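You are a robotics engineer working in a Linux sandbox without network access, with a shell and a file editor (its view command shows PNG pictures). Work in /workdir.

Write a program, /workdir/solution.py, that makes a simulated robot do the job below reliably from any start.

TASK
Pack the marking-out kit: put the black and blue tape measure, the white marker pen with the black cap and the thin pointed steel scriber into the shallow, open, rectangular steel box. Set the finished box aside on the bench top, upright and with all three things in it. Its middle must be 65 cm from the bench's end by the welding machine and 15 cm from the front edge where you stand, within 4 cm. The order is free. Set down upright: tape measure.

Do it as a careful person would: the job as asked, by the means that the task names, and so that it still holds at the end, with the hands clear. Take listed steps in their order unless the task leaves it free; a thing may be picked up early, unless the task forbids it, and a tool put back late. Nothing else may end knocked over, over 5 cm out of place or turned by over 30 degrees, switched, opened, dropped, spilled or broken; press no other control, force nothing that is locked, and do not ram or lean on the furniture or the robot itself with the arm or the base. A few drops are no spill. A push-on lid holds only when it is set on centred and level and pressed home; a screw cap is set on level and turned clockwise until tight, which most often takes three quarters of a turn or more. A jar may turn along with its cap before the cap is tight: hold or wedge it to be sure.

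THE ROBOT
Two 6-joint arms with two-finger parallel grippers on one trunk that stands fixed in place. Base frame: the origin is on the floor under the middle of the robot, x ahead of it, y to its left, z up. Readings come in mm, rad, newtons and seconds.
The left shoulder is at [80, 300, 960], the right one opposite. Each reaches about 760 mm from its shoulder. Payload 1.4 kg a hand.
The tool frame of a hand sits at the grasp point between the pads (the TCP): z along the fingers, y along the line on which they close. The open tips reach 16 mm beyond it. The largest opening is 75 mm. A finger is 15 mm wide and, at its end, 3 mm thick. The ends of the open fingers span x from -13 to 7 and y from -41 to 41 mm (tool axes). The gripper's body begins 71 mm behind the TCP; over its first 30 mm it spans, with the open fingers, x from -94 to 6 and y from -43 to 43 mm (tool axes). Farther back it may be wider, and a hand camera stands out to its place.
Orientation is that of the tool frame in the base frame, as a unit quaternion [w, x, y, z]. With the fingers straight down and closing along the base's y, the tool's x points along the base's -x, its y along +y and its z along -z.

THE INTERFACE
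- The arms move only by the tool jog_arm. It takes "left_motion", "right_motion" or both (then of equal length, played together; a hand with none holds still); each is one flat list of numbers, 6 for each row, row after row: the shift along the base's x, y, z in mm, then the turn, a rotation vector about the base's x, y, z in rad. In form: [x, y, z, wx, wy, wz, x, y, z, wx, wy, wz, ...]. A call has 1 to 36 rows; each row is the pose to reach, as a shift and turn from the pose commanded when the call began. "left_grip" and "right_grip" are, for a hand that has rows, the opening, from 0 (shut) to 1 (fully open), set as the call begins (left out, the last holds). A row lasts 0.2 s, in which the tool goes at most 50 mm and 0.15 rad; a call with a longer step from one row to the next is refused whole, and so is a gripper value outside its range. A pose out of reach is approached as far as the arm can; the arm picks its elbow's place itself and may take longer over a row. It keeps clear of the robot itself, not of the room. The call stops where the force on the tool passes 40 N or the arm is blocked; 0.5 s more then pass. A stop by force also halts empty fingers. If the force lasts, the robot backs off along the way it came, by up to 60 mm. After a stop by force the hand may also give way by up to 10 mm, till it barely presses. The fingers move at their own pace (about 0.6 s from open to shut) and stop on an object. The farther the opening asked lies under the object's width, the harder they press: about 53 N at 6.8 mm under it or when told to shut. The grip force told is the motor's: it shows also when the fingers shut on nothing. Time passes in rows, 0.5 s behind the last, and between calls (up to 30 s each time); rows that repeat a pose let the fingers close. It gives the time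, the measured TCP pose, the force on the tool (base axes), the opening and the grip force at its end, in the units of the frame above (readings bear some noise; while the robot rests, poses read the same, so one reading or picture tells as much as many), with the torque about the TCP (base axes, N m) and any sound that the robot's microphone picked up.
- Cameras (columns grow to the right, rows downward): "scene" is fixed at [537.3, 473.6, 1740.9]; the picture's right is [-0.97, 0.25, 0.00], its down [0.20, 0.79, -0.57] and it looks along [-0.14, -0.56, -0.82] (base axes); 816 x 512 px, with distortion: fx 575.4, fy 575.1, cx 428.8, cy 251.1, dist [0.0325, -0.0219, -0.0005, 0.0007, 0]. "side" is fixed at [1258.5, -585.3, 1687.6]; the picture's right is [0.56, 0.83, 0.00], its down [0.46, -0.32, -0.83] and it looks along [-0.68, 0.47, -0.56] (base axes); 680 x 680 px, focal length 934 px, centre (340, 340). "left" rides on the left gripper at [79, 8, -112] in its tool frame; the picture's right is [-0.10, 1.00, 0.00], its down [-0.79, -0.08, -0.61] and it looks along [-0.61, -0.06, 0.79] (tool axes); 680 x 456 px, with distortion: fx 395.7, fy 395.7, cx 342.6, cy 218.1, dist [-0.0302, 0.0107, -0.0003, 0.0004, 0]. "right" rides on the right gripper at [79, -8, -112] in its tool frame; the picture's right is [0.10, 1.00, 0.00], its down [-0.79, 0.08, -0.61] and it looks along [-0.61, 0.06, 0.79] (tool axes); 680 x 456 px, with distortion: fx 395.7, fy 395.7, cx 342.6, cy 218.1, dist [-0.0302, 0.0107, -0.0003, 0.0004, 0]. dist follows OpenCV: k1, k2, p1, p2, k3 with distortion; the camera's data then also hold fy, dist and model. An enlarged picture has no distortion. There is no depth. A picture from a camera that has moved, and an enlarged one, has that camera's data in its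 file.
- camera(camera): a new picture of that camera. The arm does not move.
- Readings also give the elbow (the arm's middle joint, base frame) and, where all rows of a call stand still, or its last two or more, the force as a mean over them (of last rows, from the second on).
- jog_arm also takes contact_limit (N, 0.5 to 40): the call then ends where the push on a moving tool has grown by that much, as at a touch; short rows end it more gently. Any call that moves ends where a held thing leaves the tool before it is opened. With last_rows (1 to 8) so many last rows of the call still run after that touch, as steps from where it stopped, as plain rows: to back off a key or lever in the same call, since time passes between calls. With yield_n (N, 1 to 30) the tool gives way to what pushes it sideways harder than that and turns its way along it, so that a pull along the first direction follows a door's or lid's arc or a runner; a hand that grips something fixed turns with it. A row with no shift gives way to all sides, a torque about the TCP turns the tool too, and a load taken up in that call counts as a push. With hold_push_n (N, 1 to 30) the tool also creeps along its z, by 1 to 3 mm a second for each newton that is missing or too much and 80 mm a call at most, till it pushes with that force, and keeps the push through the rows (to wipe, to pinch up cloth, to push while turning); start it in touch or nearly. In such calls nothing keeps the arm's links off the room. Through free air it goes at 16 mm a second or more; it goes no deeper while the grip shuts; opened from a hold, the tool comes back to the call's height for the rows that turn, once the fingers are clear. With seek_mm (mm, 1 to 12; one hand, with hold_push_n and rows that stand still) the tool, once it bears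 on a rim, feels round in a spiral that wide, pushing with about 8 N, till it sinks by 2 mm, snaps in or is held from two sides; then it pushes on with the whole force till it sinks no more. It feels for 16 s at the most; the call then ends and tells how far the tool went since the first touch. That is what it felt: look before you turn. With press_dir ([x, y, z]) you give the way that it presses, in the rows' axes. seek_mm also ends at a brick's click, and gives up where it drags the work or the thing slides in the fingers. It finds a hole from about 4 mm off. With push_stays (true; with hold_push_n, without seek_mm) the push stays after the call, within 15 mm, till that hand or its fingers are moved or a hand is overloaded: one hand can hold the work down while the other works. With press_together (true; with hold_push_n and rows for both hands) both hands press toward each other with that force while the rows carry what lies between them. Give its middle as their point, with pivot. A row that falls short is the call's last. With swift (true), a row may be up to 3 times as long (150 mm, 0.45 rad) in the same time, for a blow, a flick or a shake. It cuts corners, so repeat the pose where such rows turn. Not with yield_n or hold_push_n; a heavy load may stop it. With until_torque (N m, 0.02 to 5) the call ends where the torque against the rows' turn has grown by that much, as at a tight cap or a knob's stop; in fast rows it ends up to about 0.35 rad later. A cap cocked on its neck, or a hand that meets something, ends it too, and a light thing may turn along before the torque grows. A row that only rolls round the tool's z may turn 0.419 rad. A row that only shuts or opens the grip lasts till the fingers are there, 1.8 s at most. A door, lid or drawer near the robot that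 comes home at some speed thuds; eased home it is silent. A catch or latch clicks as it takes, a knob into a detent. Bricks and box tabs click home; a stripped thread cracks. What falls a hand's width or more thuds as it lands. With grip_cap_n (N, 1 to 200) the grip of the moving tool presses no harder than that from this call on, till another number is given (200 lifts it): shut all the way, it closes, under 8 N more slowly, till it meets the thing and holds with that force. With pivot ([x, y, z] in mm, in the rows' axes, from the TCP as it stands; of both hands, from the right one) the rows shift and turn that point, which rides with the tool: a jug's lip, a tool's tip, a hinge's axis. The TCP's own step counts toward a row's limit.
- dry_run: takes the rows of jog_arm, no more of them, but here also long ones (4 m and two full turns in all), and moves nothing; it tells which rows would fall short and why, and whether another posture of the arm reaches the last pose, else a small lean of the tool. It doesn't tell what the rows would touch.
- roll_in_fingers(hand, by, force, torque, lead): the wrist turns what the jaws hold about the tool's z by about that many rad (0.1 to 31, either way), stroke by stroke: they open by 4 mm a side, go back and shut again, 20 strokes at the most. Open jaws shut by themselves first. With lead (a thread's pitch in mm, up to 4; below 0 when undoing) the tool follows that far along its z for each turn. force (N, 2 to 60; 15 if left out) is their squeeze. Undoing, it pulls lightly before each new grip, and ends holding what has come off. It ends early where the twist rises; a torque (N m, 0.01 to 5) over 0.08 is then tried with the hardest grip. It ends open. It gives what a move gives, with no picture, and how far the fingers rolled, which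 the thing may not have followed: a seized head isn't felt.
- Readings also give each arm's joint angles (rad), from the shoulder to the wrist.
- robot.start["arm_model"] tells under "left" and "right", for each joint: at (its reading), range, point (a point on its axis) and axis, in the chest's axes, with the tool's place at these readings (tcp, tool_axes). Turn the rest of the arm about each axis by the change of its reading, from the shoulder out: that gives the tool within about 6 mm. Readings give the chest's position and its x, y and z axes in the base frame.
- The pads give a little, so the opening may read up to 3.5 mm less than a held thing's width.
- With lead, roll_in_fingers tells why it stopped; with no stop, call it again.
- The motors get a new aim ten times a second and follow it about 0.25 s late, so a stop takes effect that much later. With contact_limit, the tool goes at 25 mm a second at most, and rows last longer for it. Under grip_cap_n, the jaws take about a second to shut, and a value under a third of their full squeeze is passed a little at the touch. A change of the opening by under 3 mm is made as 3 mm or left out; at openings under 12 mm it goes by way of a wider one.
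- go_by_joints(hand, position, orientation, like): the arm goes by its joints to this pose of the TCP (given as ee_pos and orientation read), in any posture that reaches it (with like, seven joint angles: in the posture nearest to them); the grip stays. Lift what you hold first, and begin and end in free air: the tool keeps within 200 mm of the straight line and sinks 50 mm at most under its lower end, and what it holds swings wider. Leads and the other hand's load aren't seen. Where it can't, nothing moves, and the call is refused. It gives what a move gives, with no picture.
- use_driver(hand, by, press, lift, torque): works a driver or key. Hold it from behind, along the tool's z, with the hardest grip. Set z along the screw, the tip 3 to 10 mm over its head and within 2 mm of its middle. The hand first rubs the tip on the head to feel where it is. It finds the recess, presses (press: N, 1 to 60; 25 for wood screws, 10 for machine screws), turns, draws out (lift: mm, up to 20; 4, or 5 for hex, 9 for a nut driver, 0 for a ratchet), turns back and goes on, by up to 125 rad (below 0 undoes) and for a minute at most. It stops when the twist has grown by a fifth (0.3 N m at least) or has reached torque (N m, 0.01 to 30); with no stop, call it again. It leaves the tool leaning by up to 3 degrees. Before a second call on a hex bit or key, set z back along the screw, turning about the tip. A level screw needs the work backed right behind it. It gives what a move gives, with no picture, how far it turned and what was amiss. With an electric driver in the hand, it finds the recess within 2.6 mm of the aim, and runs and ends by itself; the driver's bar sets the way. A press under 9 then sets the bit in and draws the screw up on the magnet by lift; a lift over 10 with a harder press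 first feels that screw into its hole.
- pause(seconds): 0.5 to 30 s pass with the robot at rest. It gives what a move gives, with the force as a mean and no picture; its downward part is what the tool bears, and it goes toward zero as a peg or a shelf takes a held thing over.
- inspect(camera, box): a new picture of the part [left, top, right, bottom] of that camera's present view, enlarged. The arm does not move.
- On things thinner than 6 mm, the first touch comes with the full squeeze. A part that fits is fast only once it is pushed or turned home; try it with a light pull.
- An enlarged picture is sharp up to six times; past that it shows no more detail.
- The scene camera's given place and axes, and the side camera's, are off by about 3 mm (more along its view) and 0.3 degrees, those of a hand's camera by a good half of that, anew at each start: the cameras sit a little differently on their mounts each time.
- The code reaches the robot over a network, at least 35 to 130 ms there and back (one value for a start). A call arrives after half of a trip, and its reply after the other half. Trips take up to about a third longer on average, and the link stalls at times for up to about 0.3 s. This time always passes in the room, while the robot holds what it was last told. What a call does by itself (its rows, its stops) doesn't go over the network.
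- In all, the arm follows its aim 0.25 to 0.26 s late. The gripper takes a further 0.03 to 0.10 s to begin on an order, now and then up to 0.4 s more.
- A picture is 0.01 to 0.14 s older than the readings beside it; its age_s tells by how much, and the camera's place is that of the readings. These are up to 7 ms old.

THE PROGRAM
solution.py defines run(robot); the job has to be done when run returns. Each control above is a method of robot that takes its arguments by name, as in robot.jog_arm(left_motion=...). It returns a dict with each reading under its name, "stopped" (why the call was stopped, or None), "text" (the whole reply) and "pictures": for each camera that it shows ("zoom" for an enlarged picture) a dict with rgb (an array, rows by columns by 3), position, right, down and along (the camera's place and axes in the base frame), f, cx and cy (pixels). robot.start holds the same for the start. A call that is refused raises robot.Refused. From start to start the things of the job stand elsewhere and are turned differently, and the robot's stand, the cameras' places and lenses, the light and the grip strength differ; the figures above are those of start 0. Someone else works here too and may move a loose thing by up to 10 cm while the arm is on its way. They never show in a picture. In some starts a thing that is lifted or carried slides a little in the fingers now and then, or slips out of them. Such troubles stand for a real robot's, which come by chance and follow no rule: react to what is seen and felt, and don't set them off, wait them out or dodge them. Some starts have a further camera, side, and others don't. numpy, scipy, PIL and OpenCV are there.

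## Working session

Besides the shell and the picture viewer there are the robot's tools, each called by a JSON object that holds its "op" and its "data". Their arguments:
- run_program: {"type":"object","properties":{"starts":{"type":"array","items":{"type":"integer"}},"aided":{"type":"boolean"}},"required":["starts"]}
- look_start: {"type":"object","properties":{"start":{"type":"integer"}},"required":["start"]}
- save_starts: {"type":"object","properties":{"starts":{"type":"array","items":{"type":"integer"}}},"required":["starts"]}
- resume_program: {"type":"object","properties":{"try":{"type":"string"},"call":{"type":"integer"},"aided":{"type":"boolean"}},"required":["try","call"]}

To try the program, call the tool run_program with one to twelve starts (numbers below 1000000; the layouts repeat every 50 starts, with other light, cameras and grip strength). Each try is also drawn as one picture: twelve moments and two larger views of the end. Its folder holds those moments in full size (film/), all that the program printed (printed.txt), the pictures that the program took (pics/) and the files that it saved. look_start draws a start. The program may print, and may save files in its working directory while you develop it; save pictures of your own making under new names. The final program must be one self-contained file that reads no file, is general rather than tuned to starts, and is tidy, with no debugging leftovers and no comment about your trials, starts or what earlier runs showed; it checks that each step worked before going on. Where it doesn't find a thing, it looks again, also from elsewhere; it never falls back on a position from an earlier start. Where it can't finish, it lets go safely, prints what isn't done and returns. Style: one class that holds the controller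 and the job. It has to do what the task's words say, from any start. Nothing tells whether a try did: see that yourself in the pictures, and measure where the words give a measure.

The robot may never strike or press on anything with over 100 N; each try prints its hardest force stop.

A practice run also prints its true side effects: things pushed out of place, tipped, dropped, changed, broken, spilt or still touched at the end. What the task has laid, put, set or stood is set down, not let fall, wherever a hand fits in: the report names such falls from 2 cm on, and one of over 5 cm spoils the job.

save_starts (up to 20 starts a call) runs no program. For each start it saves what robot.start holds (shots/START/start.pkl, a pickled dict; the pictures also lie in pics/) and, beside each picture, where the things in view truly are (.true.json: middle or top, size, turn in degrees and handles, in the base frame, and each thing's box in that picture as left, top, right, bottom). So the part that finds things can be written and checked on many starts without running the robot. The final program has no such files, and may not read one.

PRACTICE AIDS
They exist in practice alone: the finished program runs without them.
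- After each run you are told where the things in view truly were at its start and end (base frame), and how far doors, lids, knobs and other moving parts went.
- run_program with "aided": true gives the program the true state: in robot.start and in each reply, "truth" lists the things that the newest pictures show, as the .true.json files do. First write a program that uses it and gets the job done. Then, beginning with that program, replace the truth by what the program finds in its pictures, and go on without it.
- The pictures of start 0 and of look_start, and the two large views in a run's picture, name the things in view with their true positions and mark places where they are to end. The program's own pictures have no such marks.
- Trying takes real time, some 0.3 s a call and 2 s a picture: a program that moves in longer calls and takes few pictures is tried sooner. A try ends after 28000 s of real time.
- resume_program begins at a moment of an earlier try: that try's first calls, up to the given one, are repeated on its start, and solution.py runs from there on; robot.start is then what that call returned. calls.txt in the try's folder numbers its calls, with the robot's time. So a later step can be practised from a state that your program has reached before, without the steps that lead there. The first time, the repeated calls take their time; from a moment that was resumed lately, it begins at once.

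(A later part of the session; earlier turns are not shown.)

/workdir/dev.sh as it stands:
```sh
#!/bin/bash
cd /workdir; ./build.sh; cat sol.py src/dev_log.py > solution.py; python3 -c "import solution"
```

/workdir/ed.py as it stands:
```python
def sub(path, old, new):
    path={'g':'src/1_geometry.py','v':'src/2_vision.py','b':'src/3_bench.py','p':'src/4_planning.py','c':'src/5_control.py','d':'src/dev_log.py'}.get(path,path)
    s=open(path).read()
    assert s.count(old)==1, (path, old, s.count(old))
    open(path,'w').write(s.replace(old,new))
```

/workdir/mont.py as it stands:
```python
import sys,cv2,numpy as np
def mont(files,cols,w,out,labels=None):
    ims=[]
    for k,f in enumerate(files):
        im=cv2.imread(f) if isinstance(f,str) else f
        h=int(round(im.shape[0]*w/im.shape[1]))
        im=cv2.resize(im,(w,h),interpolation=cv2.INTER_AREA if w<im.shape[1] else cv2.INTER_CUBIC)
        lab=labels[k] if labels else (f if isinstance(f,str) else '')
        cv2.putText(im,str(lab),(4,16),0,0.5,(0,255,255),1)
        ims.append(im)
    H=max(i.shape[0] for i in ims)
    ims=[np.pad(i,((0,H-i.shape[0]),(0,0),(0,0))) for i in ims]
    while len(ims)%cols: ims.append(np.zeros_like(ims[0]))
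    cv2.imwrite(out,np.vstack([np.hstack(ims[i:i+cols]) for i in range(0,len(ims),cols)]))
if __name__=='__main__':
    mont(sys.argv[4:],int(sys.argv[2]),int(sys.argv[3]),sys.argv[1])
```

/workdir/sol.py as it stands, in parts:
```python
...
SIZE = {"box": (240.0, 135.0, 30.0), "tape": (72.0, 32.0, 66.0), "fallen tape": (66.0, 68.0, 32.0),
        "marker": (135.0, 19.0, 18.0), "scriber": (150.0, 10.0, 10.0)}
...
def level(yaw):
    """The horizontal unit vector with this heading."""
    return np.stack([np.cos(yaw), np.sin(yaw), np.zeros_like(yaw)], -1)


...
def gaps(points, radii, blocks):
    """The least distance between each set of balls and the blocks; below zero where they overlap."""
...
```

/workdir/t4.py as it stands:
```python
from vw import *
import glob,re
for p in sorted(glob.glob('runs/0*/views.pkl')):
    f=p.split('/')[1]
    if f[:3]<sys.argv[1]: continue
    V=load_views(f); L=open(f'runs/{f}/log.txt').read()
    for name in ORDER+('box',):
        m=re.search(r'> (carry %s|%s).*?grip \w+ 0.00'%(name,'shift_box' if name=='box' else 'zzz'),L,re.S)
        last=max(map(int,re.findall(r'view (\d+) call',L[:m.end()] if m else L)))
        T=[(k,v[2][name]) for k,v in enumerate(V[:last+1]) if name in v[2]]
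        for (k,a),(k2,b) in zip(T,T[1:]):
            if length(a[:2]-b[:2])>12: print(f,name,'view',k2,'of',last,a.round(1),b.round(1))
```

```bash
cd /workdir; python3 - <<'E'
from ed import sub
sub('p','''    cost += np.maximum(np.abs(along) - 0.41 * SIZE[name][0], 0)
''','''    cost += np.maximum(np.abs(along) - 0.41 * SIZE[name][0], 0)
    levers = np.linspace(-0.5, 0.5, 9) * (SIZE[name][0] - SIZE[name][1]) - along[:, None]
    swept = np.hstack([spots[:, None] + levers[..., None] * level(place[2] + share * skew)[:, None] for share in (0.5, 1)])
    cost += 8 * (skew != 0) * (gaps(swept, SIZE[name][1] / 2, blocks) < 0)
''')
E
./dev.sh; cat t5.py; python3 t5.py 2>&1 | tail -40; cat p2.py | head -60
```

```text
from vw import *
import glob,re
for p in sorted(glob.glob('runs/01[89]*/views.pkl')):
    f=p.split('/')[1]; V=load_views(f); L=open(f'runs/{f}/log.txt').read(); front=V[11][4]; out=[]
    first=int((front + 10 - BENCH_GRID[0, 0, 0]) / CELL); cal=re.findall(r'calibrate \w+ -> (\w)',L)
    for k in range(9,14):
        if V[k][0]!='hand_view': break
        e=last_edge(mk(V[k][1]), BENCH_GRID[first:first + 100, :420].transpose(1, 0, 2), 280, 200, 50)
        out.append((cal[k-5],None if e is None else round(e[1]+650-V[0][2]['goal'][1]),V[k][1]['eye'].round().astype(int).tolist()))
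    print(f,V[0][2]['goal'][1]-650,out,V[0][1]['eye'].round())
018_start161 -850.0 [('F', -17, [521, -485, 1187]), ('F', -17, [512, -471, 1192])] [ 949. -145. 1734.]
018_start166 -850.0 [('F', -7, [516, -486, 1188]), ('F', -7, [465, -461, 1182])] [ 971. -543. 1522.]
018_start167 -850.0 [('F', -9, [510, -484, 1190]), ('F', -9, [462, -460, 1182])] [ 750. -647. 1498.]
018_start175 -800.0 [('F', -5, [424, -538, 1180]), ('F', 1, [538, -457, 1174])] [1290.  135. 1556.]
018_start183 -750.0 [('F', -9, [508, -482, 1190]), ('F', -9, [458, -461, 1182])] [ 540. -505. 1731.]
018_start189 -850.0 [('F', -11, [513, -485, 1189]), ('F', -11, [464, -461, 1185])] [ 528. -611. 1621.]
018_start200 -850.0 [('T', -11, [362, -475, 1174]), ('T', -11, [374, -463, 1179])] [ 558.  681. 1522.]
018_start201 -850.0 [('F', -11, [359, -476, 1180]), ('F', -11, [374, -463, 1174])] [ 881. -530. 1542.]
018_start202 -850.0 [('F', -7, [515, -485, 1190]), ('F', -7, [468, -462, 1179])] [1130.  -23. 1684.]
018_start203 -850.0 [('F', 3, [357, -480, 1179]), ('F', 3, [316, -464, 1166])] [ 941. -363. 1586.]
018_start204 -850.0 [('T', -11, [358, -473, 1181]), ('T', -13, [373, -464, 1174])] [1105.   95. 1607.]
018_start205 -750.0 [('T', -7, [512, -486, 1182]), ('T', -5, [462, -460, 1181])] [1552.  184. 1722.]
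019_start175 -800.0 [('F', -1, [423, -538, 1181]), ('F', 5, [562, -466, 1184])] [1290.  135. 1556.]
019_start183 -750.0 [('F', -9, [511, -482, 1186]), ('F', -11, [460, -461, 1185])] [ 540. -505. 1731.]
019_start206 -750.0 [('T', 1, [512, -486, 1190]), ('T', 1, [462, -461, 1180])] [ 692.  607. 1722.]
019_start207 -750.0 [('T', 3, [520, -484, 1193]), ('T', 7, [516, -472, 1187])] [ 722.  616. 1693.]
019_start208 -850.0 [('T', -3, [362, -474, 1180]), ('T', -3, [377, -463, 1176])] [ 994.  330. 1539.]
019_start209 -850.0 [('F', -25, [349, -474, 1181]), ('F', -25, [312, -467, 1162])] [ 790. -532. 1614.]
019_start210 -850.0 [('F', -13, [351, -472, 1179]), ('F', -13, [310, -468, 1166])] [ 223. -597. 1625.]
019_start211 -850.0 [('T', -7, [517, -486, 1187]), ('T', -7, [468, -463, 1179])] [ 807.  604. 1521.]
019_start212 -850.0 [('F', 5, [423, -483, 1187]), ('F', 3, [380, -461, 1186])] [ 496. -525. 1724.]
019_start213 -750.0 [('F', 9, [359, -475, 1179]), ('F', 9, [376, -462, 1175])] [  72. -477. 1653.]
019_start214 -900.0 [('T', -13, [353, -474, 1180]), ('T', -11, [314, -468, 1164])] [ 853.  394. 1707.]
019_start215 -850.0 [('T', -3, [356, -475, 1179]), ('T', -5, [372, -464, 1175])] [ 856.  278. 1753.]
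from sol import *
from common import load
from multiprocessing import Pool
import sys,time
def tp(t): return np.r_[t['centre'][:2],np.radians(t['yaw'])]
def mk(i):
    s,T=load(i); j=KitPacker.__new__(KitPacker); j.front=T['edge']+10; j.goal=np.array([j.front+150,T['end']+650])
    j.places={n:tp(T[n]) for n in ('box',)+ORDER}; j.errors=np.zeros(18)
    return j
def free(j,n,p):
    o=outlines(n,p[None]); ob=[block_of(m,q) for m,q in j.places.items() if m!=n]
    return gaps(o,0.,ob)[0]>8 and o[...,0].min()>j.front+3 and o[...,0].max()<j.front+FREE_DEPTH and all(gaps(outlines(m,q[None]),0.,[block_of(n,p)])[0]>8 for m,q in j.places.items() if m!=n)
def shift(j,target,out):
    inside,outside=([block_of(n,j.places[n]) for n in names] for names in (j.contents(),j.loose()))
    P=[(o,h) for h in SIDE for o in shift_options(h,np.zeros(6),j.places['box'],target,inside,outside,j.front)[:1]]
    if not P: out.append('bNONE'+str(j.places['box'].round(1))); return False
    o,h=min(P,key=lambda p:p[0].cost); out.append('b%s%.0f'%(h[0].upper(),o.cost)); j.note('box',o.place); return True
def pack(j,n,out):
    for _ in range(5):
        f=j.form_of(n)
        if j.in_box(n): return True
        p=j.choose(f)
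        if p is None and 'room' not in out and f in j.loose() and gaps(outlines("box", j.places['box'][None]), 0.0, [block_of(f,j.places[f])])[0] < 50:
            out.append('room')
            if shift(j,away_from(block_of(f,j.places[f]),j.places['box'],j.front),out): continue
        if p is None: out.append(f[0]+'NONE'+str(j.places[f].round(1))); return False
        out.append('%s%s%s%.0f'%(f[0],p.hand[0].upper(),'>' if p.floor>900 else '^' if p.name!=f else '~',p.put.cost))
        del j.places[f]; j.places[p.name]=p.put.place
    return j.in_box(n)
def one(a):
    i,mode,seed=a; j=mk(i); out=[]; rng=np.random.default_rng(i*100+seed); t0=time.time(); ok=True
    if mode=='far':
        j.front+=14; j.goal[0]+=14
        for p in j.places.values(): p[0]+=14
    for n in ORDER:
        if mode=='fallen' and n=='tape':
            a=j.places.pop('tape')
            while True:
                p=np.r_[a[:2]+(j.places['box'][:2]-a[:2])*rng.uniform(0,.8)+rng.normal(0,25,2),rng.uniform(0,6.28)]
                if free(j,'fallen tape',p): break
            j.places['fallen tape']=p
        if mode=='moved' and n==ORDER[seed%3] or mode=='box' and n=='scriber':
            m='box' if mode=='box' else n
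            for _ in range(100):
                p=j.places[m]+np.r_[level(rng.uniform(0,6.28))[:2]*rng.uniform(50,100),rng.normal(0,.3)]
                if free(j,m,p): j.places[m]=p; break
        ok&=pack(j,n,out)
    for _ in range(4):
        if length(j.places['box'][:2]-j.goal)<14: break
        if not shift(j,j.goal,out): ok=False; break
    return ok,'%2d %d '%(i,j.front)+' '.join(out)+' %.0fs'%(time.time()-t0)
if __name__=='__main__':
    with Pool(2) as p: R=p.map(one,[(i,sys.argv[1],s) for i in range(50) for s in range(int(sys.argv[2]))])
    print(sum(r[0] for r in R),len(R),'relays',sum('~' in r[1] for r in R))
    for ok,t in R:
        if not ok or len(sys.argv)>3: print('  ' if ok else 'XX',t)
```

{"op": "run_program", "data": {"starts": [216,217,218,219,220,221,222,223,224,226,227,228], "aided": true}}

```text
start 216: the program ran to its end; ended at 398 s after 179 calls; force stops 0; side effects: none; picture: runs/020_start216/film.png
truly, at the start (base frame, mm): tape measure middle [650.0, -303.0, 933.0], turned -163.0 degrees; steel tray top [579.0, -17.0, 903.0], turned -86.0 degrees; scriber middle [479.0, 285.0, 905.0], turned -90.0 degrees; steel tray middle [579.0, -17.0, 915.0], turned -86.0 degrees; marker pen middle [588.0, 161.0, 909.0], turned 158.0 degrees; front strip on the welding bench top [600.0, -120.0, 900.0], turned -90.0 degrees
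truly, at the end (base frame, mm): tape measure middle [592.0, -279.0, 937.0], turned 168.0 degrees; steel tray top [608.0, -203.0, 903.0], turned -102.0 degrees; scriber middle [583.0, -168.0, 908.0], turned -87.0 degrees; steel tray middle [608.0, -203.0, 915.0], turned -102.0 degrees; marker pen middle [628.0, -176.0, 913.0], turned 93.0 degrees; front strip on the welding bench top [600.0, -120.0, 900.0], turned -90.0 degrees
The kit is packed and set aside.

start 217: the program ran to its end; ended at 369 s after 164 calls; force stops 0; side effects: none; picture: runs/020_start217/film.png
truly, at the start (base frame, mm): tape measure middle [656.0, -191.0, 933.0], turned 40.0 degrees; steel tray top [528.0, -10.0, 903.0], turned 82.0 degrees; scriber middle [542.0, 271.0, 905.0], turned -116.0 degrees; steel tray middle [528.0, -10.0, 915.0], turned 82.0 degrees; marker pen middle [654.0, 111.0, 909.0], turned -96.0 degrees; front strip on the welding bench top [600.0, -120.0, 900.0], turned -90.0 degrees
truly, at the end (base frame, mm): tape measure middle [600.0, -283.0, 937.0], turned -7.0 degrees; steel tray top [612.0, -204.0, 903.0], turned 82.0 degrees; scriber middle [643.0, -163.0, 908.0], turned 99.0 degrees; steel tray middle [612.0, -204.0, 915.0], turned 82.0 degrees; marker pen middle [602.0, -174.0, 913.0], turned -83.0 degrees; front strip on the welding bench top [600.0, -120.0, 900.0], turned -90.0 degrees
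The kit is packed and set aside.

start 218: the program ran to its end; ended at 364 s after 155 calls; force stops 0; side effects: none; picture: runs/020_start218/film.png
truly, at the start (base frame, mm): tape measure middle [437.0, -299.0, 933.0], turned -100.0 degrees; steel tray top [529.0, -87.0, 903.0], turned -180.0 degrees; scriber middle [459.0, 218.0, 905.0], turned -13.0 degrees; steel tray middle [529.0, -87.0, 915.0], turned -180.0 degrees; marker pen middle [631.0, 69.0, 909.0], turned 178.0 degrees; front strip on the welding bench top [500.0, -120.0, 900.0], turned -90.0 degrees
truly, at the end (base frame, mm): tape measure middle [434.0, -219.0, 937.0], turned -87.0 degrees; steel tray top [511.0, -209.0, 903.0], turned -179.0 degrees; scriber middle [541.0, -191.0, 908.0], turned -15.0 degrees; steel tray middle [511.0, -209.0, 915.0], turned -179.0 degrees; marker pen middle [544.0, -227.0, 913.0], turned 167.0 degrees; front strip on the welding bench top [500.0, -120.0, 900.0], turned -90.0 degrees
The kit is packed and set aside.

start 219: the program ran to its end; ended at 349 s after 150 calls; force stops 0; side effects: none; picture: runs/020_start219/film.png
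truly, at the start (base frame, mm): tape measure middle [335.0, -302.0, 933.0], turned 110.0 degrees; steel tray top [422.0, -31.0, 903.0], turned -97.0 degrees; scriber middle [359.0, 158.0, 905.0], turned 148.0 degrees; steel tray middle [422.0, -31.0, 915.0], turned -97.0 degrees; marker pen middle [585.0, 185.0, 909.0], turned 131.0 degrees; front strip on the welding bench top [450.0, -120.0, 900.0], turned -90.0 degrees
truly, at the end (base frame, mm): tape measure middle [465.0, -288.0, 937.0], turned 173.0 degrees; steel tray top [463.0, -211.0, 903.0], turned -97.0 degrees; scriber middle [442.0, -174.0, 908.0], turned 69.0 degrees; steel tray middle [463.0, -211.0, 915.0], turned -97.0 degrees; marker pen middle [471.0, -188.0, 913.0], turned 69.0 degrees; front strip on the welding bench top [450.0, -120.0, 900.0], turned -90.0 degrees
The kit is packed and set aside.

start 220: the program ran to its end; ended at 367 s after 158 calls; force stops 0; side effects: none; picture: runs/020_start220/film.png
truly, at the start (base frame, mm): tape measure middle [620.0, -237.0, 933.0], turned 7.0 degrees; steel tray top [586.0, -5.0, 903.0], turned 106.0 degrees; scriber middle [600.0, 230.0, 905.0], turned -90.0 degrees; steel tray middle [586.0, -5.0, 915.0], turned 106.0 degrees; marker pen middle [647.0, 258.0, 909.0], turned -75.0 degrees; front strip on the welding bench top [650.0, -70.0, 900.0], turned -90.0 degrees
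truly, at the end (base frame, mm): tape measure middle [704.0, -225.0, 937.0], turned 32.0 degrees; steel tray top [665.0, -158.0, 903.0], turned 122.0 degrees; scriber middle [674.0, -123.0, 908.0], turned -44.0 degrees; steel tray middle [665.0, -158.0, 915.0], turned 122.0 degrees; marker pen middle [634.0, -139.0, 913.0], turned -52.0 degrees; front strip on the welding bench top [650.0, -70.0, 900.0], turned -90.0 degrees
The kit is packed and set aside.

start 221: the program ran to its end; ended at 408 s after 169 calls; force stops 0; side effects: none; picture: runs/020_start221/film.png
truly, at the start (base frame, mm): tape measure middle [437.0, -364.0, 933.0], turned 57.0 degrees; steel tray top [450.0, -20.0, 903.0], turned -90.0 degrees; scriber middle [527.0, 128.0, 905.0], turned -174.0 degrees; steel tray middle [450.0, -20.0, 915.0], turned -90.0 degrees; marker pen middle [553.0, 242.0, 909.0], turned -93.0 degrees; front strip on the welding bench top [500.0, -120.0, 900.0], turned -90.0 degrees
truly, at the end (base frame, mm): tape measure middle [502.0, -285.0, 937.0], turned 179.0 degrees; steel tray top [511.0, -205.0, 903.0], turned -90.0 degrees; scriber middle [533.0, -168.0, 908.0], turned 105.0 degrees; steel tray middle [511.0, -205.0, 915.0], turned -90.0 degrees; marker pen middle [491.0, -173.0, 912.0], turned -74.0 degrees; front strip on the welding bench top [500.0, -120.0, 900.0], turned -90.0 degrees
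The kit is packed and set aside.

start 222: the program ran to its end; ended at 381 s after 168 calls; force stops 0; side effects: none; picture: runs/020_start222/film.png
truly, at the start (base frame, mm): tape measure middle [567.0, -262.0, 933.0], turned 29.0 degrees; steel tray top [489.0, -69.0, 903.0], turned -9.0 degrees; scriber middle [403.0, 277.0, 905.0], turned -59.0 degrees; steel tray middle [489.0, -69.0, 915.0], turned -9.0 degrees; marker pen middle [512.0, 171.0, 909.0], turned -95.0 degrees; front strip on the welding bench top [500.0, -120.0, 900.0], turned -90.0 degrees
truly, at the end (base frame, mm): tape measure middle [429.0, -199.0, 937.0], turned 81.0 degrees; steel tray top [512.0, -202.0, 903.0], turned -8.0 degrees; scriber middle [549.0, -181.0, 908.0], turned -24.0 degrees; steel tray middle [512.0, -202.0, 915.0], turned -8.0 degrees; marker pen middle [540.0, -223.0, 913.0], turned -23.0 degrees; front strip on the welding bench top [500.0, -120.0, 900.0], turned -90.0 degrees
The kit is packed and set aside.

start 223: the program ran to its end; ended at 387 s after 176 calls; force stops 0; side effects: none; picture: runs/020_start223/film.png
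truly, at the start (base frame, mm): tape measure middle [551.0, -355.0, 933.0], turned -28.0 degrees; steel tray top [457.0, -132.0, 903.0], turned -178.0 degrees; scriber middle [490.0, 137.0, 905.0], turned 53.0 degrees; steel tray middle [457.0, -132.0, 915.0], turned -178.0 degrees; marker pen middle [618.0, 103.0, 909.0], turned 55.0 degrees; front strip on the welding bench top [500.0, -170.0, 900.0], turned -90.0 degrees
truly, at the end (base frame, mm): tape measure middle [572.0, -285.0, 937.0], turned 3.0 degrees; steel tray top [509.0, -256.0, 903.0], turned -176.0 degrees; scriber middle [534.0, -248.0, 908.0], turned 4.0 degrees; steel tray middle [509.0, -256.0, 915.0], turned -176.0 degrees; marker pen middle [493.0, -218.0, 913.0], turned 6.0 degrees; front strip on the welding bench top [500.0, -170.0, 900.0], turned -90.0 degrees
The kit is packed and set aside.

start 224: the program ran to its end; ended at 430 s after 183 calls; force stops 0; side effects: none; picture: runs/020_start224/film.png
truly, at the start (base frame, mm): tape measure middle [395.0, -207.0, 933.0], turned -8.0 degrees; steel tray top [485.0, -8.0, 903.0], turned -14.0 degrees; scriber middle [433.0, 284.0, 905.0], turned 145.0 degrees; steel tray middle [485.0, -8.0, 915.0], turned -14.0 degrees; marker pen middle [622.0, 155.0, 909.0], turned -26.0 degrees; front strip on the welding bench top [500.0, -70.0, 900.0], turned -90.0 degrees
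truly, at the end (base frame, mm): tape measure middle [416.0, -109.0, 937.0], turned 73.0 degrees; steel tray top [502.0, -130.0, 903.0], turned -15.0 degrees; scriber middle [532.0, -121.0, 908.0], turned 150.0 degrees; steel tray middle [502.0, -130.0, 915.0], turned -15.0 degrees; marker pen middle [512.0, -173.0, 912.0], turned -23.0 degrees; front strip on the welding bench top [500.0, -70.0, 900.0], turned -90.0 degrees
The kit is packed and set aside.

start 226: the program ran to its end; ended at 357 s after 162 calls; force stops 0; side effects: none; picture: runs/020_start226/film.png
truly, at the start (base frame, mm): tape measure middle [558.0, -221.0, 933.0], turned 27.0 degrees; steel tray top [423.0, -79.0, 903.0], turned -95.0 degrees; scriber middle [425.0, 242.0, 905.0], turned 115.0 degrees; steel tray middle [423.0, -79.0, 915.0], turned -95.0 degrees; marker pen middle [614.0, 87.0, 909.0], turned 11.0 degrees; front strip on the welding bench top [500.0, -120.0, 900.0], turned -90.0 degrees
truly, at the end (base frame, mm): tape measure middle [501.0, -274.0, 937.0], turned -6.0 degrees; steel tray top [505.0, -194.0, 903.0], turned -95.0 degrees; scriber middle [487.0, -161.0, 908.0], turned 68.0 degrees; steel tray middle [505.0, -194.0, 915.0], turned -95.0 degrees; marker pen middle [535.0, -162.0, 913.0], turned -102.0 degrees; front strip on the welding bench top [500.0, -120.0, 900.0], turned -90.0 degrees
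The kit is packed and set aside.

start 227: the program ran to its end; ended at 382 s after 172 calls; force stops 0; side effects: none; picture: runs/020_start227/film.png
truly, at the start (base frame, mm): tape measure middle [523.0, -237.0, 933.0], turned 153.0 degrees; steel tray top [457.0, -50.0, 903.0], turned -79.0 degrees; scriber middle [526.0, 175.0, 905.0], turned -82.0 degrees; steel tray middle [457.0, -50.0, 915.0], turned -79.0 degrees; marker pen middle [610.0, 75.0, 909.0], turned 109.0 degrees; front strip on the welding bench top [500.0, -170.0, 900.0], turned -90.0 degrees
truly, at the end (base frame, mm): tape measure middle [536.0, -337.0, 937.0], turned -170.0 degrees; steel tray top [524.0, -258.0, 903.0], turned -79.0 degrees; scriber middle [541.0, -226.0, 908.0], turned -65.0 degrees; steel tray middle [524.0, -258.0, 915.0], turned -79.0 degrees; marker pen middle [496.0, -232.0, 912.0], turned 101.0 degrees; front strip on the welding bench top [500.0, -170.0, 900.0], turned -90.0 degrees
The kit is packed and set aside.

start 228: the program ran to its end; ended at 364 s after 163 calls; force stops 0; side effects: none; picture: runs/020_start228/film.png
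truly, at the start (base frame, mm): tape measure middle [548.0, -213.0, 933.0], turned 88.0 degrees; steel tray top [455.0, -32.0, 903.0], turned 88.0 degrees; scriber middle [454.0, 218.0, 905.0], turned -47.0 degrees; steel tray middle [455.0, -32.0, 915.0], turned 88.0 degrees; marker pen middle [624.0, 126.0, 909.0], turned -73.0 degrees; front strip on the welding bench top [500.0, -120.0, 900.0], turned -90.0 degrees
truly, at the end (base frame, mm): tape measure middle [504.0, -299.0, 937.0], turned 0.0 degrees; steel tray top [509.0, -216.0, 903.0], turned 89.0 degrees; scriber middle [526.0, -191.0, 908.0], turned -75.0 degrees; steel tray middle [509.0, -216.0, 915.0], turned 89.0 degrees; marker pen middle [476.0, -192.0, 912.0], turned -76.0 degrees; front strip on the welding bench top [500.0, -120.0, 900.0], turned -90.0 degrees
The kit is packed and set aside.
```

```bash
cd /workdir; python3 sm.py '020*'; python3 t4.py 020 2>&1 | tail -15
```

```text
020 216   S+4+2 M-2-0 T+1 B [-1, 0] cal 19/23 ['calls 179']
020 217   S-1+8 M-4+2 T+5 B [-1, -5] cal 19/23 ['calls 164']
020 218   S-3+1 M-3+1 T+4 B [0, -13] cal 16/23 ['calls 155']
020 219   S+0+5 M-2+0 T+16 B [-5, -17] cal 23/23 ['calls 150']
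020 220   S-1+2 M-1+8 T+4 B [0, -6] cal 19/23 ['calls 158']
020 221   S[gone][noreach] S-1+0 M-3+1 T+1 B [-1, -7] cal 24/25 ['calls 169']
020 222   S+1+1 M-1-1 T+3 B [2, 0] cal 21/23 ['calls 168']
020 223   S-2-3 M[gone][noreach] M-5-7 T+1 B [-1, -10] cal 22/25 ['calls 176']
020 224   S[gone][noreach] S-1(10) S-0-0 M-3-2 T+6 B [-11, 21] cal 26/29 ['calls 183']
020 226   S-1+0 M-4-1 T-1 B [4, 7] cal 22/23 ['calls 162']
020 227   S-1-0 M-3[gone][nodown]+2 T+2 B [-6, -5] cal 21/24 ['calls 172']
020 228   S+0+3 M-3-1 T+4 B [-2, -22] cal 18/23 ['calls 163']
```

{"op": "run_program", "data": {"starts": [229,230,231,232,234,235,236,237,238,239,240,241], "aided": true}}

```text
start 229: the program ran to its end; ended at 406 s after 183 calls; force stops 0; side effects: none; picture: runs/021_start229/film.png
truly, at the start (base frame, mm): tape measure middle [484.0, -396.0, 933.0], turned 103.0 degrees; steel tray top [459.0, -61.0, 903.0], turned -156.0 degrees; scriber middle [434.0, 114.0, 905.0], turned -156.0 degrees; steel tray middle [459.0, -61.0, 915.0], turned -156.0 degrees; marker pen middle [583.0, 145.0, 909.0], turned 116.0 degrees; front strip on the welding bench top [500.0, -170.0, 900.0], turned -90.0 degrees
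truly, at the end (base frame, mm): tape measure middle [493.0, -333.0, 937.0], turned -153.0 degrees; steel tray top [520.0, -358.0, 903.0], turned -155.0 degrees; scriber middle [520.0, -356.0, 908.0], turned -155.0 degrees; steel tray middle [520.0, -358.0, 915.0], turned -155.0 degrees; marker pen middle [518.0, -384.0, 912.0], turned -156.0 degrees; front strip on the welding bench top [500.0, -170.0, 900.0], turned -90.0 degrees
The kit is packed and set aside.

start 230: the program ran to its end; ended at 455 s after 208 calls; force stops 0; side effects: none; picture: runs/021_start230/film.png
truly, at the start (base frame, mm): tape measure middle [555.0, -243.0, 933.0], turned 26.0 degrees; steel tray top [482.0, -70.0, 903.0], turned 172.0 degrees; scriber middle [424.0, 198.0, 905.0], turned -81.0 degrees; steel tray middle [482.0, -70.0, 915.0], turned 172.0 degrees; marker pen middle [601.0, 179.0, 909.0], turned -59.0 degrees; front strip on the welding bench top [500.0, -120.0, 900.0], turned -90.0 degrees
truly, at the end (base frame, mm): tape measure middle [423.0, -184.0, 937.0], turned 82.0 degrees; steel tray top [510.0, -187.0, 903.0], turned 173.0 degrees; scriber middle [543.0, -172.0, 908.0], turned -22.0 degrees; steel tray middle [510.0, -187.0, 915.0], turned 173.0 degrees; marker pen middle [531.0, -204.0, 912.0], turned -22.0 degrees; front strip on the welding bench top [500.0, -120.0, 900.0], turned -90.0 degrees
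The kit is packed and set aside.

start 231: the program ran to its end; ended at 364 s after 156 calls; force stops 0; side effects: none; picture: runs/021_start231/film.png
truly, at the start (base frame, mm): tape measure middle [494.0, -179.0, 933.0], turned 169.0 degrees; steel tray top [484.0, 16.0, 903.0], turned -171.0 degrees; scriber middle [431.0, 135.0, 905.0], turned -168.0 degrees; steel tray middle [484.0, 16.0, 915.0], turned -171.0 degrees; marker pen middle [591.0, 201.0, 909.0], turned -157.0 degrees; front strip on the welding bench top [500.0, -120.0, 900.0], turned -90.0 degrees
truly, at the end (base frame, mm): tape measure middle [427.0, -232.0, 937.0], turned -80.0 degrees; steel tray top [510.0, -207.0, 903.0], turned -171.0 degrees; scriber middle [532.0, -182.0, 908.0], turned 175.0 degrees; steel tray middle [510.0, -207.0, 915.0], turned -171.0 degrees; marker pen middle [546.0, -216.0, 912.0], turned 173.0 degrees; front strip on the welding bench top [500.0, -120.0, 900.0], turned -90.0 degrees
The kit is packed and set aside.

start 232: the program ran to its end; ended at 374 s after 162 calls; force stops 0; side effects: none; picture: runs/021_start232/film.png
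truly, at the start (base frame, mm): tape measure middle [526.0, -312.0, 933.0], turned 124.0 degrees; steel tray top [565.0, 23.0, 903.0], turned -81.0 degrees; scriber middle [563.0, 320.0, 905.0], turned 9.0 degrees; steel tray middle [565.0, 23.0, 915.0], turned -81.0 degrees; marker pen middle [685.0, 82.0, 909.0], turned 81.0 degrees; front strip on the welding bench top [600.0, -120.0, 900.0], turned -90.0 degrees
truly, at the end (base frame, mm): tape measure middle [589.0, -277.0, 937.0], turned 174.0 degrees; steel tray top [606.0, -201.0, 903.0], turned -96.0 degrees; scriber middle [586.0, -169.0, 908.0], turned -81.0 degrees; steel tray middle [606.0, -201.0, 915.0], turned -96.0 degrees; marker pen middle [630.0, -181.0, 912.0], turned 91.0 degrees; front strip on the welding bench top [600.0, -120.0, 900.0], turned -90.0 degrees
The kit is packed and set aside.

start 234: the program ran to its end; ended at 339 s after 152 calls; force stops 0; side effects: none; picture: runs/021_start234/film.png
truly, at the start (base frame, mm): tape measure middle [453.0, -292.0, 933.0], turned 132.0 degrees; steel tray top [543.0, -67.0, 903.0], turned 177.0 degrees; scriber middle [425.0, 187.0, 905.0], turned 176.0 degrees; steel tray middle [543.0, -67.0, 915.0], turned 177.0 degrees; marker pen middle [599.0, 218.0, 909.0], turned -16.0 degrees; front strip on the welding bench top [500.0, -120.0, 900.0], turned -90.0 degrees
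truly, at the end (base frame, mm): tape measure middle [435.0, -211.0, 937.0], turned -90.0 degrees; steel tray top [514.0, -211.0, 903.0], turned 177.0 degrees; scriber middle [541.0, -189.0, 908.0], turned 162.0 degrees; steel tray middle [514.0, -211.0, 915.0], turned 177.0 degrees; marker pen middle [534.0, -228.0, 913.0], turned -19.0 degrees; front strip on the welding bench top [500.0, -120.0, 900.0], turned -90.0 degrees
The kit is packed and set aside.

start 235: the program ran to its end; ended at 352 s after 158 calls; force stops 0; side effects: none; picture: runs/021_start235/film.png
truly, at the start (base frame, mm): tape measure middle [569.0, -216.0, 933.0], turned -35.0 degrees; steel tray top [487.0, 60.0, 903.0], turned -90.0 degrees; scriber middle [505.0, 283.0, 905.0], turned 73.0 degrees; steel tray middle [487.0, 60.0, 915.0], turned -90.0 degrees; marker pen middle [628.0, 212.0, 909.0], turned 109.0 degrees; front strip on the welding bench top [500.0, -120.0, 900.0], turned -90.0 degrees
truly, at the end (base frame, mm): tape measure middle [520.0, -286.0, 937.0], turned 1.0 degrees; steel tray top [512.0, -209.0, 903.0], turned -89.0 degrees; scriber middle [483.0, -177.0, 908.0], turned -103.0 degrees; steel tray middle [512.0, -209.0, 915.0], turned -89.0 degrees; marker pen middle [528.0, -181.0, 914.0], turned 83.0 degrees; front strip on the welding bench top [500.0, -120.0, 900.0], turned -90.0 degrees
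The kit is packed and set aside.

start 236: the program ran to its end; ended at 363 s after 164 calls; force stops 0; side effects: none; picture: runs/021_start236/film.png
truly, at the start (base frame, mm): tape measure middle [408.0, -249.0, 933.0], turned 8.0 degrees; steel tray top [449.0, -50.0, 903.0], turned -112.0 degrees; scriber middle [420.0, 232.0, 905.0], turned -43.0 degrees; steel tray middle [449.0, -50.0, 915.0], turned -112.0 degrees; marker pen middle [633.0, -8.0, 909.0], turned 41.0 degrees; front strip on the welding bench top [500.0, -120.0, 900.0], turned -90.0 degrees
truly, at the end (base frame, mm): tape measure middle [481.0, -281.0, 937.0], turned -24.0 degrees; steel tray top [507.0, -200.0, 903.0], turned -113.0 degrees; scriber middle [481.0, -168.0, 908.0], turned -98.0 degrees; steel tray middle [507.0, -200.0, 915.0], turned -113.0 degrees; marker pen middle [545.0, -185.0, 913.0], turned 60.0 degrees; front strip on the welding bench top [500.0, -120.0, 900.0], turned -90.0 degrees
The kit is packed and set aside.

start 237: the program ran to its end; ended at 803 s after 387 calls; force stops 0; side effects: none; picture: runs/021_start237/film.png
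truly, at the start (base frame, mm): tape measure middle [448.0, -236.0, 933.0], turned 158.0 degrees; steel tray top [417.0, -78.0, 903.0], turned 1.0 degrees; scriber middle [514.0, 191.0, 905.0], turned 175.0 degrees; steel tray middle [417.0, -78.0, 915.0], turned 1.0 degrees; marker pen middle [581.0, 83.0, 909.0], turned -38.0 degrees; front strip on the welding bench top [450.0, -170.0, 900.0], turned -90.0 degrees
truly, at the end (base frame, mm): tape measure middle [416.0, -285.0, 937.0], turned -179.0 degrees; steel tray top [462.0, -265.0, 903.0], turned 0.0 degrees; scriber middle [514.0, 191.0, 905.0], turned 175.0 degrees; steel tray middle [462.0, -265.0, 915.0], turned 0.0 degrees; marker pen middle [453.0, -234.0, 914.0], turned -1.0 degrees; front strip on the welding bench top [450.0, -170.0, 900.0], turned -90.0 degrees
Not done: the scriber isn't seen in the box.

start 238: the program ran to its end; ended at 350 s after 159 calls; force stops 0; side effects: none; picture: runs/021_start238/film.png
truly, at the start (base frame, mm): tape measure middle [551.0, -218.0, 933.0], turned -21.0 degrees; steel tray top [457.0, -45.0, 903.0], turned -14.0 degrees; scriber middle [459.0, 345.0, 905.0], turned -130.0 degrees; steel tray middle [457.0, -45.0, 915.0], turned -14.0 degrees; marker pen middle [571.0, 178.0, 909.0], turned -176.0 degrees; front strip on the welding bench top [500.0, -70.0, 900.0], turned -90.0 degrees
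truly, at the end (base frame, mm): tape measure middle [461.0, -186.0, 937.0], turned -12.0 degrees; steel tray top [509.0, -161.0, 903.0], turned -12.0 degrees; scriber middle [500.0, -151.0, 908.0], turned 167.0 degrees; steel tray middle [509.0, -161.0, 915.0], turned -12.0 degrees; marker pen middle [540.0, -131.0, 913.0], turned 168.0 degrees; front strip on the welding bench top [500.0, -70.0, 900.0], turned -90.0 degrees
The kit is packed and set aside.

start 239: the program ran to its end; ended at 364 s after 167 calls; force stops 0; side effects: none; picture: runs/021_start239/film.png
truly, at the start (base frame, mm): tape measure middle [611.0, -215.0, 933.0], turned 129.0 degrees; steel tray top [573.0, -63.0, 903.0], turned 1.0 degrees; scriber middle [670.0, 102.0, 905.0], turned 94.0 degrees; steel tray middle [573.0, -63.0, 915.0], turned 1.0 degrees; marker pen middle [619.0, 192.0, 909.0], turned -95.0 degrees; front strip on the welding bench top [600.0, -120.0, 900.0], turned -90.0 degrees
truly, at the end (base frame, mm): tape measure middle [675.0, -237.0, 937.0], turned 179.0 degrees; steel tray top [611.0, -211.0, 903.0], turned 1.0 degrees; scriber middle [616.0, -205.0, 908.0], turned -178.0 degrees; steel tray middle [611.0, -211.0, 915.0], turned 1.0 degrees; marker pen middle [583.0, -179.0, 913.0], turned 2.0 degrees; front strip on the welding bench top [600.0, -120.0, 900.0], turned -90.0 degrees
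The kit is packed and set aside.

start 240: the program ran to its end; ended at 523 s after 237 calls; force stops 0; side effects: none; picture: runs/021_start240/film.png
truly, at the start (base frame, mm): tape measure middle [484.0, -215.0, 933.0], turned -114.0 degrees; steel tray top [450.0, -20.0, 903.0], turned -90.0 degrees; scriber middle [501.0, 208.0, 905.0], turned -77.0 degrees; steel tray middle [450.0, -20.0, 915.0], turned -90.0 degrees; marker pen middle [588.0, 80.0, 909.0], turned -119.0 degrees; front strip on the welding bench top [500.0, -120.0, 900.0], turned -90.0 degrees
truly, at the end (base frame, mm): tape measure middle [492.0, -279.0, 937.0], turned -180.0 degrees; steel tray top [503.0, -200.0, 903.0], turned -90.0 degrees; scriber middle [480.0, -164.0, 908.0], turned -105.0 degrees; steel tray middle [503.0, -200.0, 915.0], turned -90.0 degrees; marker pen middle [513.0, -171.0, 913.0], turned 76.0 degrees; front strip on the welding bench top [500.0, -120.0, 900.0], turned -90.0 degrees
The kit is packed and set aside.

start 241: the program ran to its end; ended at 377 s after 162 calls; force stops 0; side effects: none; picture: runs/021_start241/film.png
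truly, at the start (base frame, mm): tape measure middle [451.0, -301.0, 933.0], turned -25.0 degrees; steel tray top [474.0, -53.0, 903.0], turned -93.0 degrees; scriber middle [482.0, 234.0, 905.0], turned 63.0 degrees; steel tray middle [474.0, -53.0, 915.0], turned -93.0 degrees; marker pen middle [620.0, 183.0, 909.0], turned -40.0 degrees; front strip on the welding bench top [500.0, -120.0, 900.0], turned -90.0 degrees
truly, at the end (base frame, mm): tape measure middle [512.0, -288.0, 937.0], turned -2.0 degrees; steel tray top [511.0, -209.0, 903.0], turned -92.0 degrees; scriber middle [485.0, -181.0, 908.0], turned -107.0 degrees; steel tray middle [511.0, -209.0, 915.0], turned -92.0 degrees; marker pen middle [542.0, -176.0, 913.0], turned -93.0 degrees; front strip on the welding bench top [500.0, -120.0, 900.0], turned -90.0 degrees
The kit is packed and set aside.
```

```bash
cd /workdir; python3 sm.py '021*'; grep -n "survey" runs/021_start229/log.txt; sed -n 1,45p runs/021_start229/log.txt | cut -c1-200; grep -n "scriber" runs/021_start237/log.txt | cut -c1-170 | head -50
```

```text
021 229   S[gone][noreach] S-6-2 M+3+3 T-0 B [5, -111] cal 22/27 ['calls 183']
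021 230   S-1-2 M-4-3 T-6 B T[gone][nodown]-2 [2, 13] cal 24/31 ['calls 208']
021 231   S-1+0 M-3-2 T+7 B [1, -8] cal 21/23 ['calls 156']
021 232   S-1-0 M-1+2 T+0 B [-3, -8] cal 20/23 ['calls 162']
021 234   S-1+1 M-2-1 T+4 B [-6, -17] cal 20/23 ['calls 152']
021 235   S+2+1 M-4-1 T+3 B [-8, -16] cal 22/23 ['calls 158']
021 236   S+1+10 M-3-2 T+2 B [-2, -3] cal 20/23 ['calls 164']
021 237   S[gone][noreach] S[gone][noreach] S-53 S-56 S[gone][noreach] S-56 S[gone][noreach] S[gone][noreach] S-58 S[gone][noreach] S[gone][noreach] M-4-1 T+1 B[bench] S[gone][noreach][bench] S-52[bench][bench] S[gone][noreach][bench] S-60[bench][bench] S[gone][noreach][bench] S-52[bench] [-9, -17] cal 38/56 ['calls 387']
021 238   S-0+2 M-3+0 T+4 B [-4, -15] cal 23/23 ['calls 159']
021 239   S+1+3 M-1+1 T+4 B [2, -17] cal 18/23 ['calls 167']
021 240   S[gone][noreach] S-2[gone][nodown]-1 M-2[gone][nodown][gone][nodown][gone][nodown][bench]~+30[nodown][bench]+2(202)-1(205) M-2-1 T-0 B [8, 3] cal 30/31 ['calls 237']
021 241   S+5+7 M-2+0 T+4 B [-1, -11] cal 23/23 ['calls 162']
1: > survey call 0
19: survey -> True front 364.59 goal [514.6, -361.0] true [510.0, -250.0]
 > survey call 0
   scene_view -> . view 0 call 3
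   scene_view (533.00,-660) 210 -> . view 1 call 4
   scene_view (533.00,440) 210 -> . view 2 call 5
   scene_view (533.00,-330) 210 -> . view 3 call 6
   scene_view (533.00,50) 210 -> . view 4 call 7
   calibrate left -> True [0.2, -0.2, 0.2, -0.4, -0.8, -0.8] scene [-0.0, 0.8, 0.7, 0.2, 0.0, -0.1]
   hand_view left -> . view 5 call 9
   calibrate left -> True [0.7, -0.4, 0.4, -0.8, -1.8, -0.2] scene [-0.4, 0.3, 0.5, 0.1, 0.0, -0.0]
   hand_view left -> . view 6 call 11
   calibrate right -> True [-0.7, 1.1, -1.4, 3.5, -0.5, 2.1] scene [-1.4, 4.9, -1.7, 0.2, -0.0, -0.3]
   hand_view right -> . view 7 call 14
   calibrate right -> False [-0.7, 1.1, -1.4, 3.5, -0.5, 2.1] scene [-1.4, 4.9, -1.7, 0.2, -0.0, -0.3]
   hand_view right -> . view 8 call 17
   calibrate right -> False [-0.7, 1.1, -1.4, 3.5, -0.5, 2.1] scene [-1.4, 4.9, -1.7, 0.2, -0.0, -0.3]
   hand_view right -> . view 9 call 19
   calibrate right -> False [-0.7, 1.1, -1.4, 3.5, -0.5, 2.1] scene [-1.4, 4.9, -1.7, 0.2, -0.0, -0.3]
   hand_view right -> . view 10 call 21
 survey -> True front 364.59 goal [514.6, -361.0] true [510.0, -250.0]
 > find box call 21
   scene_view [461.2, -67.1, 0.4] 230.00 -> . view 11 call 23
   candidates box [461.2, -67.1, 0.4] 130 -> . 0.86 0.70 0.61 [462.7, -57.3, 0.4] err [4.0, 4.0, 0.0] z915
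 find box -> True 
 > find tape call 23
   scene_view -> . view 12 call 24
   candidates tape (514.59,0) 620 -> . 0.99 0.83 0.63f rival 0.63 [485.3, -388.0, 1.7] err [1.0, 8.0, -5.0] z933
   scene_view [485.3, -388.0, 1.7] 86.00 -> . view 13 call 25
   candidates tape [485.3, -388.0, 1.7] 40 -> . 0.98 0.64f 0.63f rival 0.64 [485.9, -388.4, 1.7] err [2.0, 8.0, -5.0] z933
 find tape -> True 
 > find marker call 25
   scene_view -> . view 14 call 26
   candidates marker (514.59,0) 620 -> . 0.89 0.87 0.32 [589.9, 144.7, 2.0] err [7.0, -0.0, -0.0] z909
   scene_view [589.9, 144.7, 2.0] 117.50 -> . view 15 call 27
   candidates marker [589.9, 144.7, 2.0] 40 -> . 0.90 0.89 0.86 [589.8, 143.5, 2.0] err [7.0, -1.0, -0.0] z909
 find marker -> True 
 > find scriber call 27
   scene_view -> . view 16 call 28
   candidates scriber (514.59,0) 620 -> . 0.83 0.59 0.42 [442.2, 119.5, 3.6] err [8.0, 6.0, -0.0] z905
   scene_view [442.2, 119.5, 3.6] 125.00 -> . view 17 call 29
   candidates scriber [442.2, 119.5, 3.6] 40 -> . 0.87 0.64 0.46 [442.6, 118.6, 3.6] err [9.0, 5.0, -0.0] z905
 find scriber -> True 
 > pack scriber call 29
   > find box call 29
     scene_view [462.7, -57.3, 0.4] 230.00 -> . view 18 call 30
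     candidates box [462.7, -57.3, 0.4] 130 -> . 0.86 0.70 0.61 [462.7, -57.3, 0.4] err [4.0, 4.0, 0.0] z915
36: > find scriber call 27
38:   candidates scriber (451.13,0) 620 -> . 0.68 0.66 0.59 [462.4, 631.5, 7.5] err [-52.0, 441.0, 75.0] z905
40:   candidates scriber [462.4, 631.5, 7.5] 40 -> . 0.77 0.68 0.60 [459.6, 628.7, 4.4] err [-54.0, 438.0, 75.0] z905
41: find scriber -> True 
42: > pack scriber call 29
47:   > find scriber call 30
49:     candidates scriber [459.6, 628.7, 4.4] 130 -> . 0.77 0.60 0.58 [461.3, 632.8, 4.4] err [-53.0, 442.0, 75.0] z905
50:   find scriber -> True 
59:   plan scriber 903.00 [461.3, 632.8, 4.4] -> . cost 1.2 left pick 0.2 tilt 20 ahead -10 open 42 put [439.2, -54.5, 9.2]
60:   > carry scriber . call 33
61:     > reach_for left scriber [0.66, 0.88, 0.8, 1.16, 0.18, -0.53] 42.00 call 33
64:       > still_there left scriber call 36
67:         refined scriber 0.10 [-11.5, -16.4, 175.9]
69:         refined scriber 0.86 [-13.6, -41.4, -0.3]
70:       still_there left scriber -> None 
71:     reach_for left scriber 42.00 -> None 
72:   carry scriber -> None 
77:   > find scriber call 40
79:     candidates scriber [461.3, 632.8, 4.4] 130 -> . 0.78 0.72 0.68 [459.8, 624.1, 4.4] err [-54.0, 433.0, 75.0] z905
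80:   find scriber -> True 
89:   plan scriber 903.00 [459.8, 624.1, 4.4] -> . cost 1.2 left pick 0.2 tilt 20 ahead -10 open 42 put [439.2, -55.7, 9.2]
90:   > carry scriber . call 43
91:     > reach_for left scriber [0.65, 0.84, 0.88, 1.12, 0.18, -0.54] 42.00 call 43
94:       > still_there left scriber call 46
97:         refined scriber 0.12 [-11.6, -18.6, 178.3]
99:         refined scriber 0.83 [-10.3, -27.1, 179.3]
100:       still_there left scriber -> None 
101:     reach_for left scriber 42.00 -> None 
102:   carry scriber -> None 
107:   > find scriber call 50
109:     candidates scriber [459.8, 624.1, 4.4] 130 -> . 0.78 0.74 0.65 [459.0, 622.2, 4.4] err [-55.0, 431.0, 75.0] z905
110:   find scriber -> True 
119:   plan scriber 903.00 [459.0, 622.2, 4.4] -> . cost 1.3 left pick 0.2 tilt 20 ahead -10 open 42 put [439.8, -55.7, 9.2]
120:   > carry scriber . call 53
121:     > reach_for left scriber [0.65, 0.83, 0.9, 1.12, 0.18, -0.54] 42.00 call 53
124:       > still_there left scriber call 56
127:         refined scriber 0.02 [-15.0, -19.1, 178.6]
129:         refined scriber 0.83 [-11.4, -31.4, -0.3]
130:       still_there left scriber -> [0.0, 0.0, 0.0] 
134:     reach_for left scriber 42.00 -> [0.65, 0.83, 0.9, 1.12, 0.18, -0.54] 
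139:   carry scriber -> None 
144:   > find scriber call 73
146:     candidates scriber [459.0, 622.2, 4.4] 130 -> . 0.74 0.66 0.60 [459.2, 621.5, 4.4] err [-55.0, 430.0, 75.0] z905
147:   find scriber -> True 
156:   plan scriber 903.00 [459.2, 621.5, 4.4] -> . cost 1.2 left pick 0.2 tilt 20 ahead -10 open 42 put [439.2, -55.7, 9.2]
157:   > carry scriber . call 76
158:     > reach_for left scriber [0.65, 0.83, 0.9, 1.12, 0.19, -0.55] 42.00 call 76
161:       > still_there left scriber call 79
164:         refined scriber 0.08 [-9.0, -11.6, 177.6]
166:         refined scriber 0.80 [-0.04, -0.84, -1.72]
```

```bash
cd /workdir; cat vw.py; python3 vw.py 3 560 021_start229:0,1,7,8,9,10; cp v/a.png v/b.png; python3 vw.py 2 800 021_start237:0,16,17,21
```

```text
import pickle,sys,numpy as np,cv2
from sol import *
from mont import mont
def load_views(folder):
    out=[]
    for n,d,T,P,front in pickle.load(open(f'/workdir/runs/{folder}/views.pkl','rb')):
        out.append((n,d,T,P,front))
    return out
def mk(d):
    rgb=cv2.imdecode(d['colour'],1).astype(np.float32); c=np.log(rgb+8)
    return SimpleNamespace(eye=d['eye'],axes=d['axes'],lens=d['lens'],colour=c,light=np.log(rgb.mean(2)+8),blue=c[...,2]-c[...,:2].mean(2),hidden=cv2.imdecode(d['hidden'],0))
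def draw(e,what='P'):
    n,d,T,P,front=e; v=mk(d); im=cv2.imdecode(d['colour'],1)[:,:,::-1].copy()
    for name,p in (P if what=='P' else T).items():
        if name in SIZE:
            u=pixels(v,placed(p[None,:3],np.array([(-1,-1,0),(1,-1,0),(1,1,0),(-1,1,0)])*np.array(SIZE[name])/2+[0,0,930 if name=='box' else 903]))[0]
            if abs(u).max()<3000: cv2.polylines(im,[u.astype(np.int32)],True,(0,0,255) if what=='P' else (0,255,0),1)
    return im
if __name__=='__main__':
    ims=[];labs=[];C={}
    for a in sys.argv[3:]:
        f,ks=a.split(':'); V=load_views(f)
        for k in ks.split(','): ims.append(draw(V[int(k)])); labs.append(f[9:]+':'+k)
    mont(ims,int(sys.argv[1]),int(sys.argv[2]),'v/a.png',labs)
```

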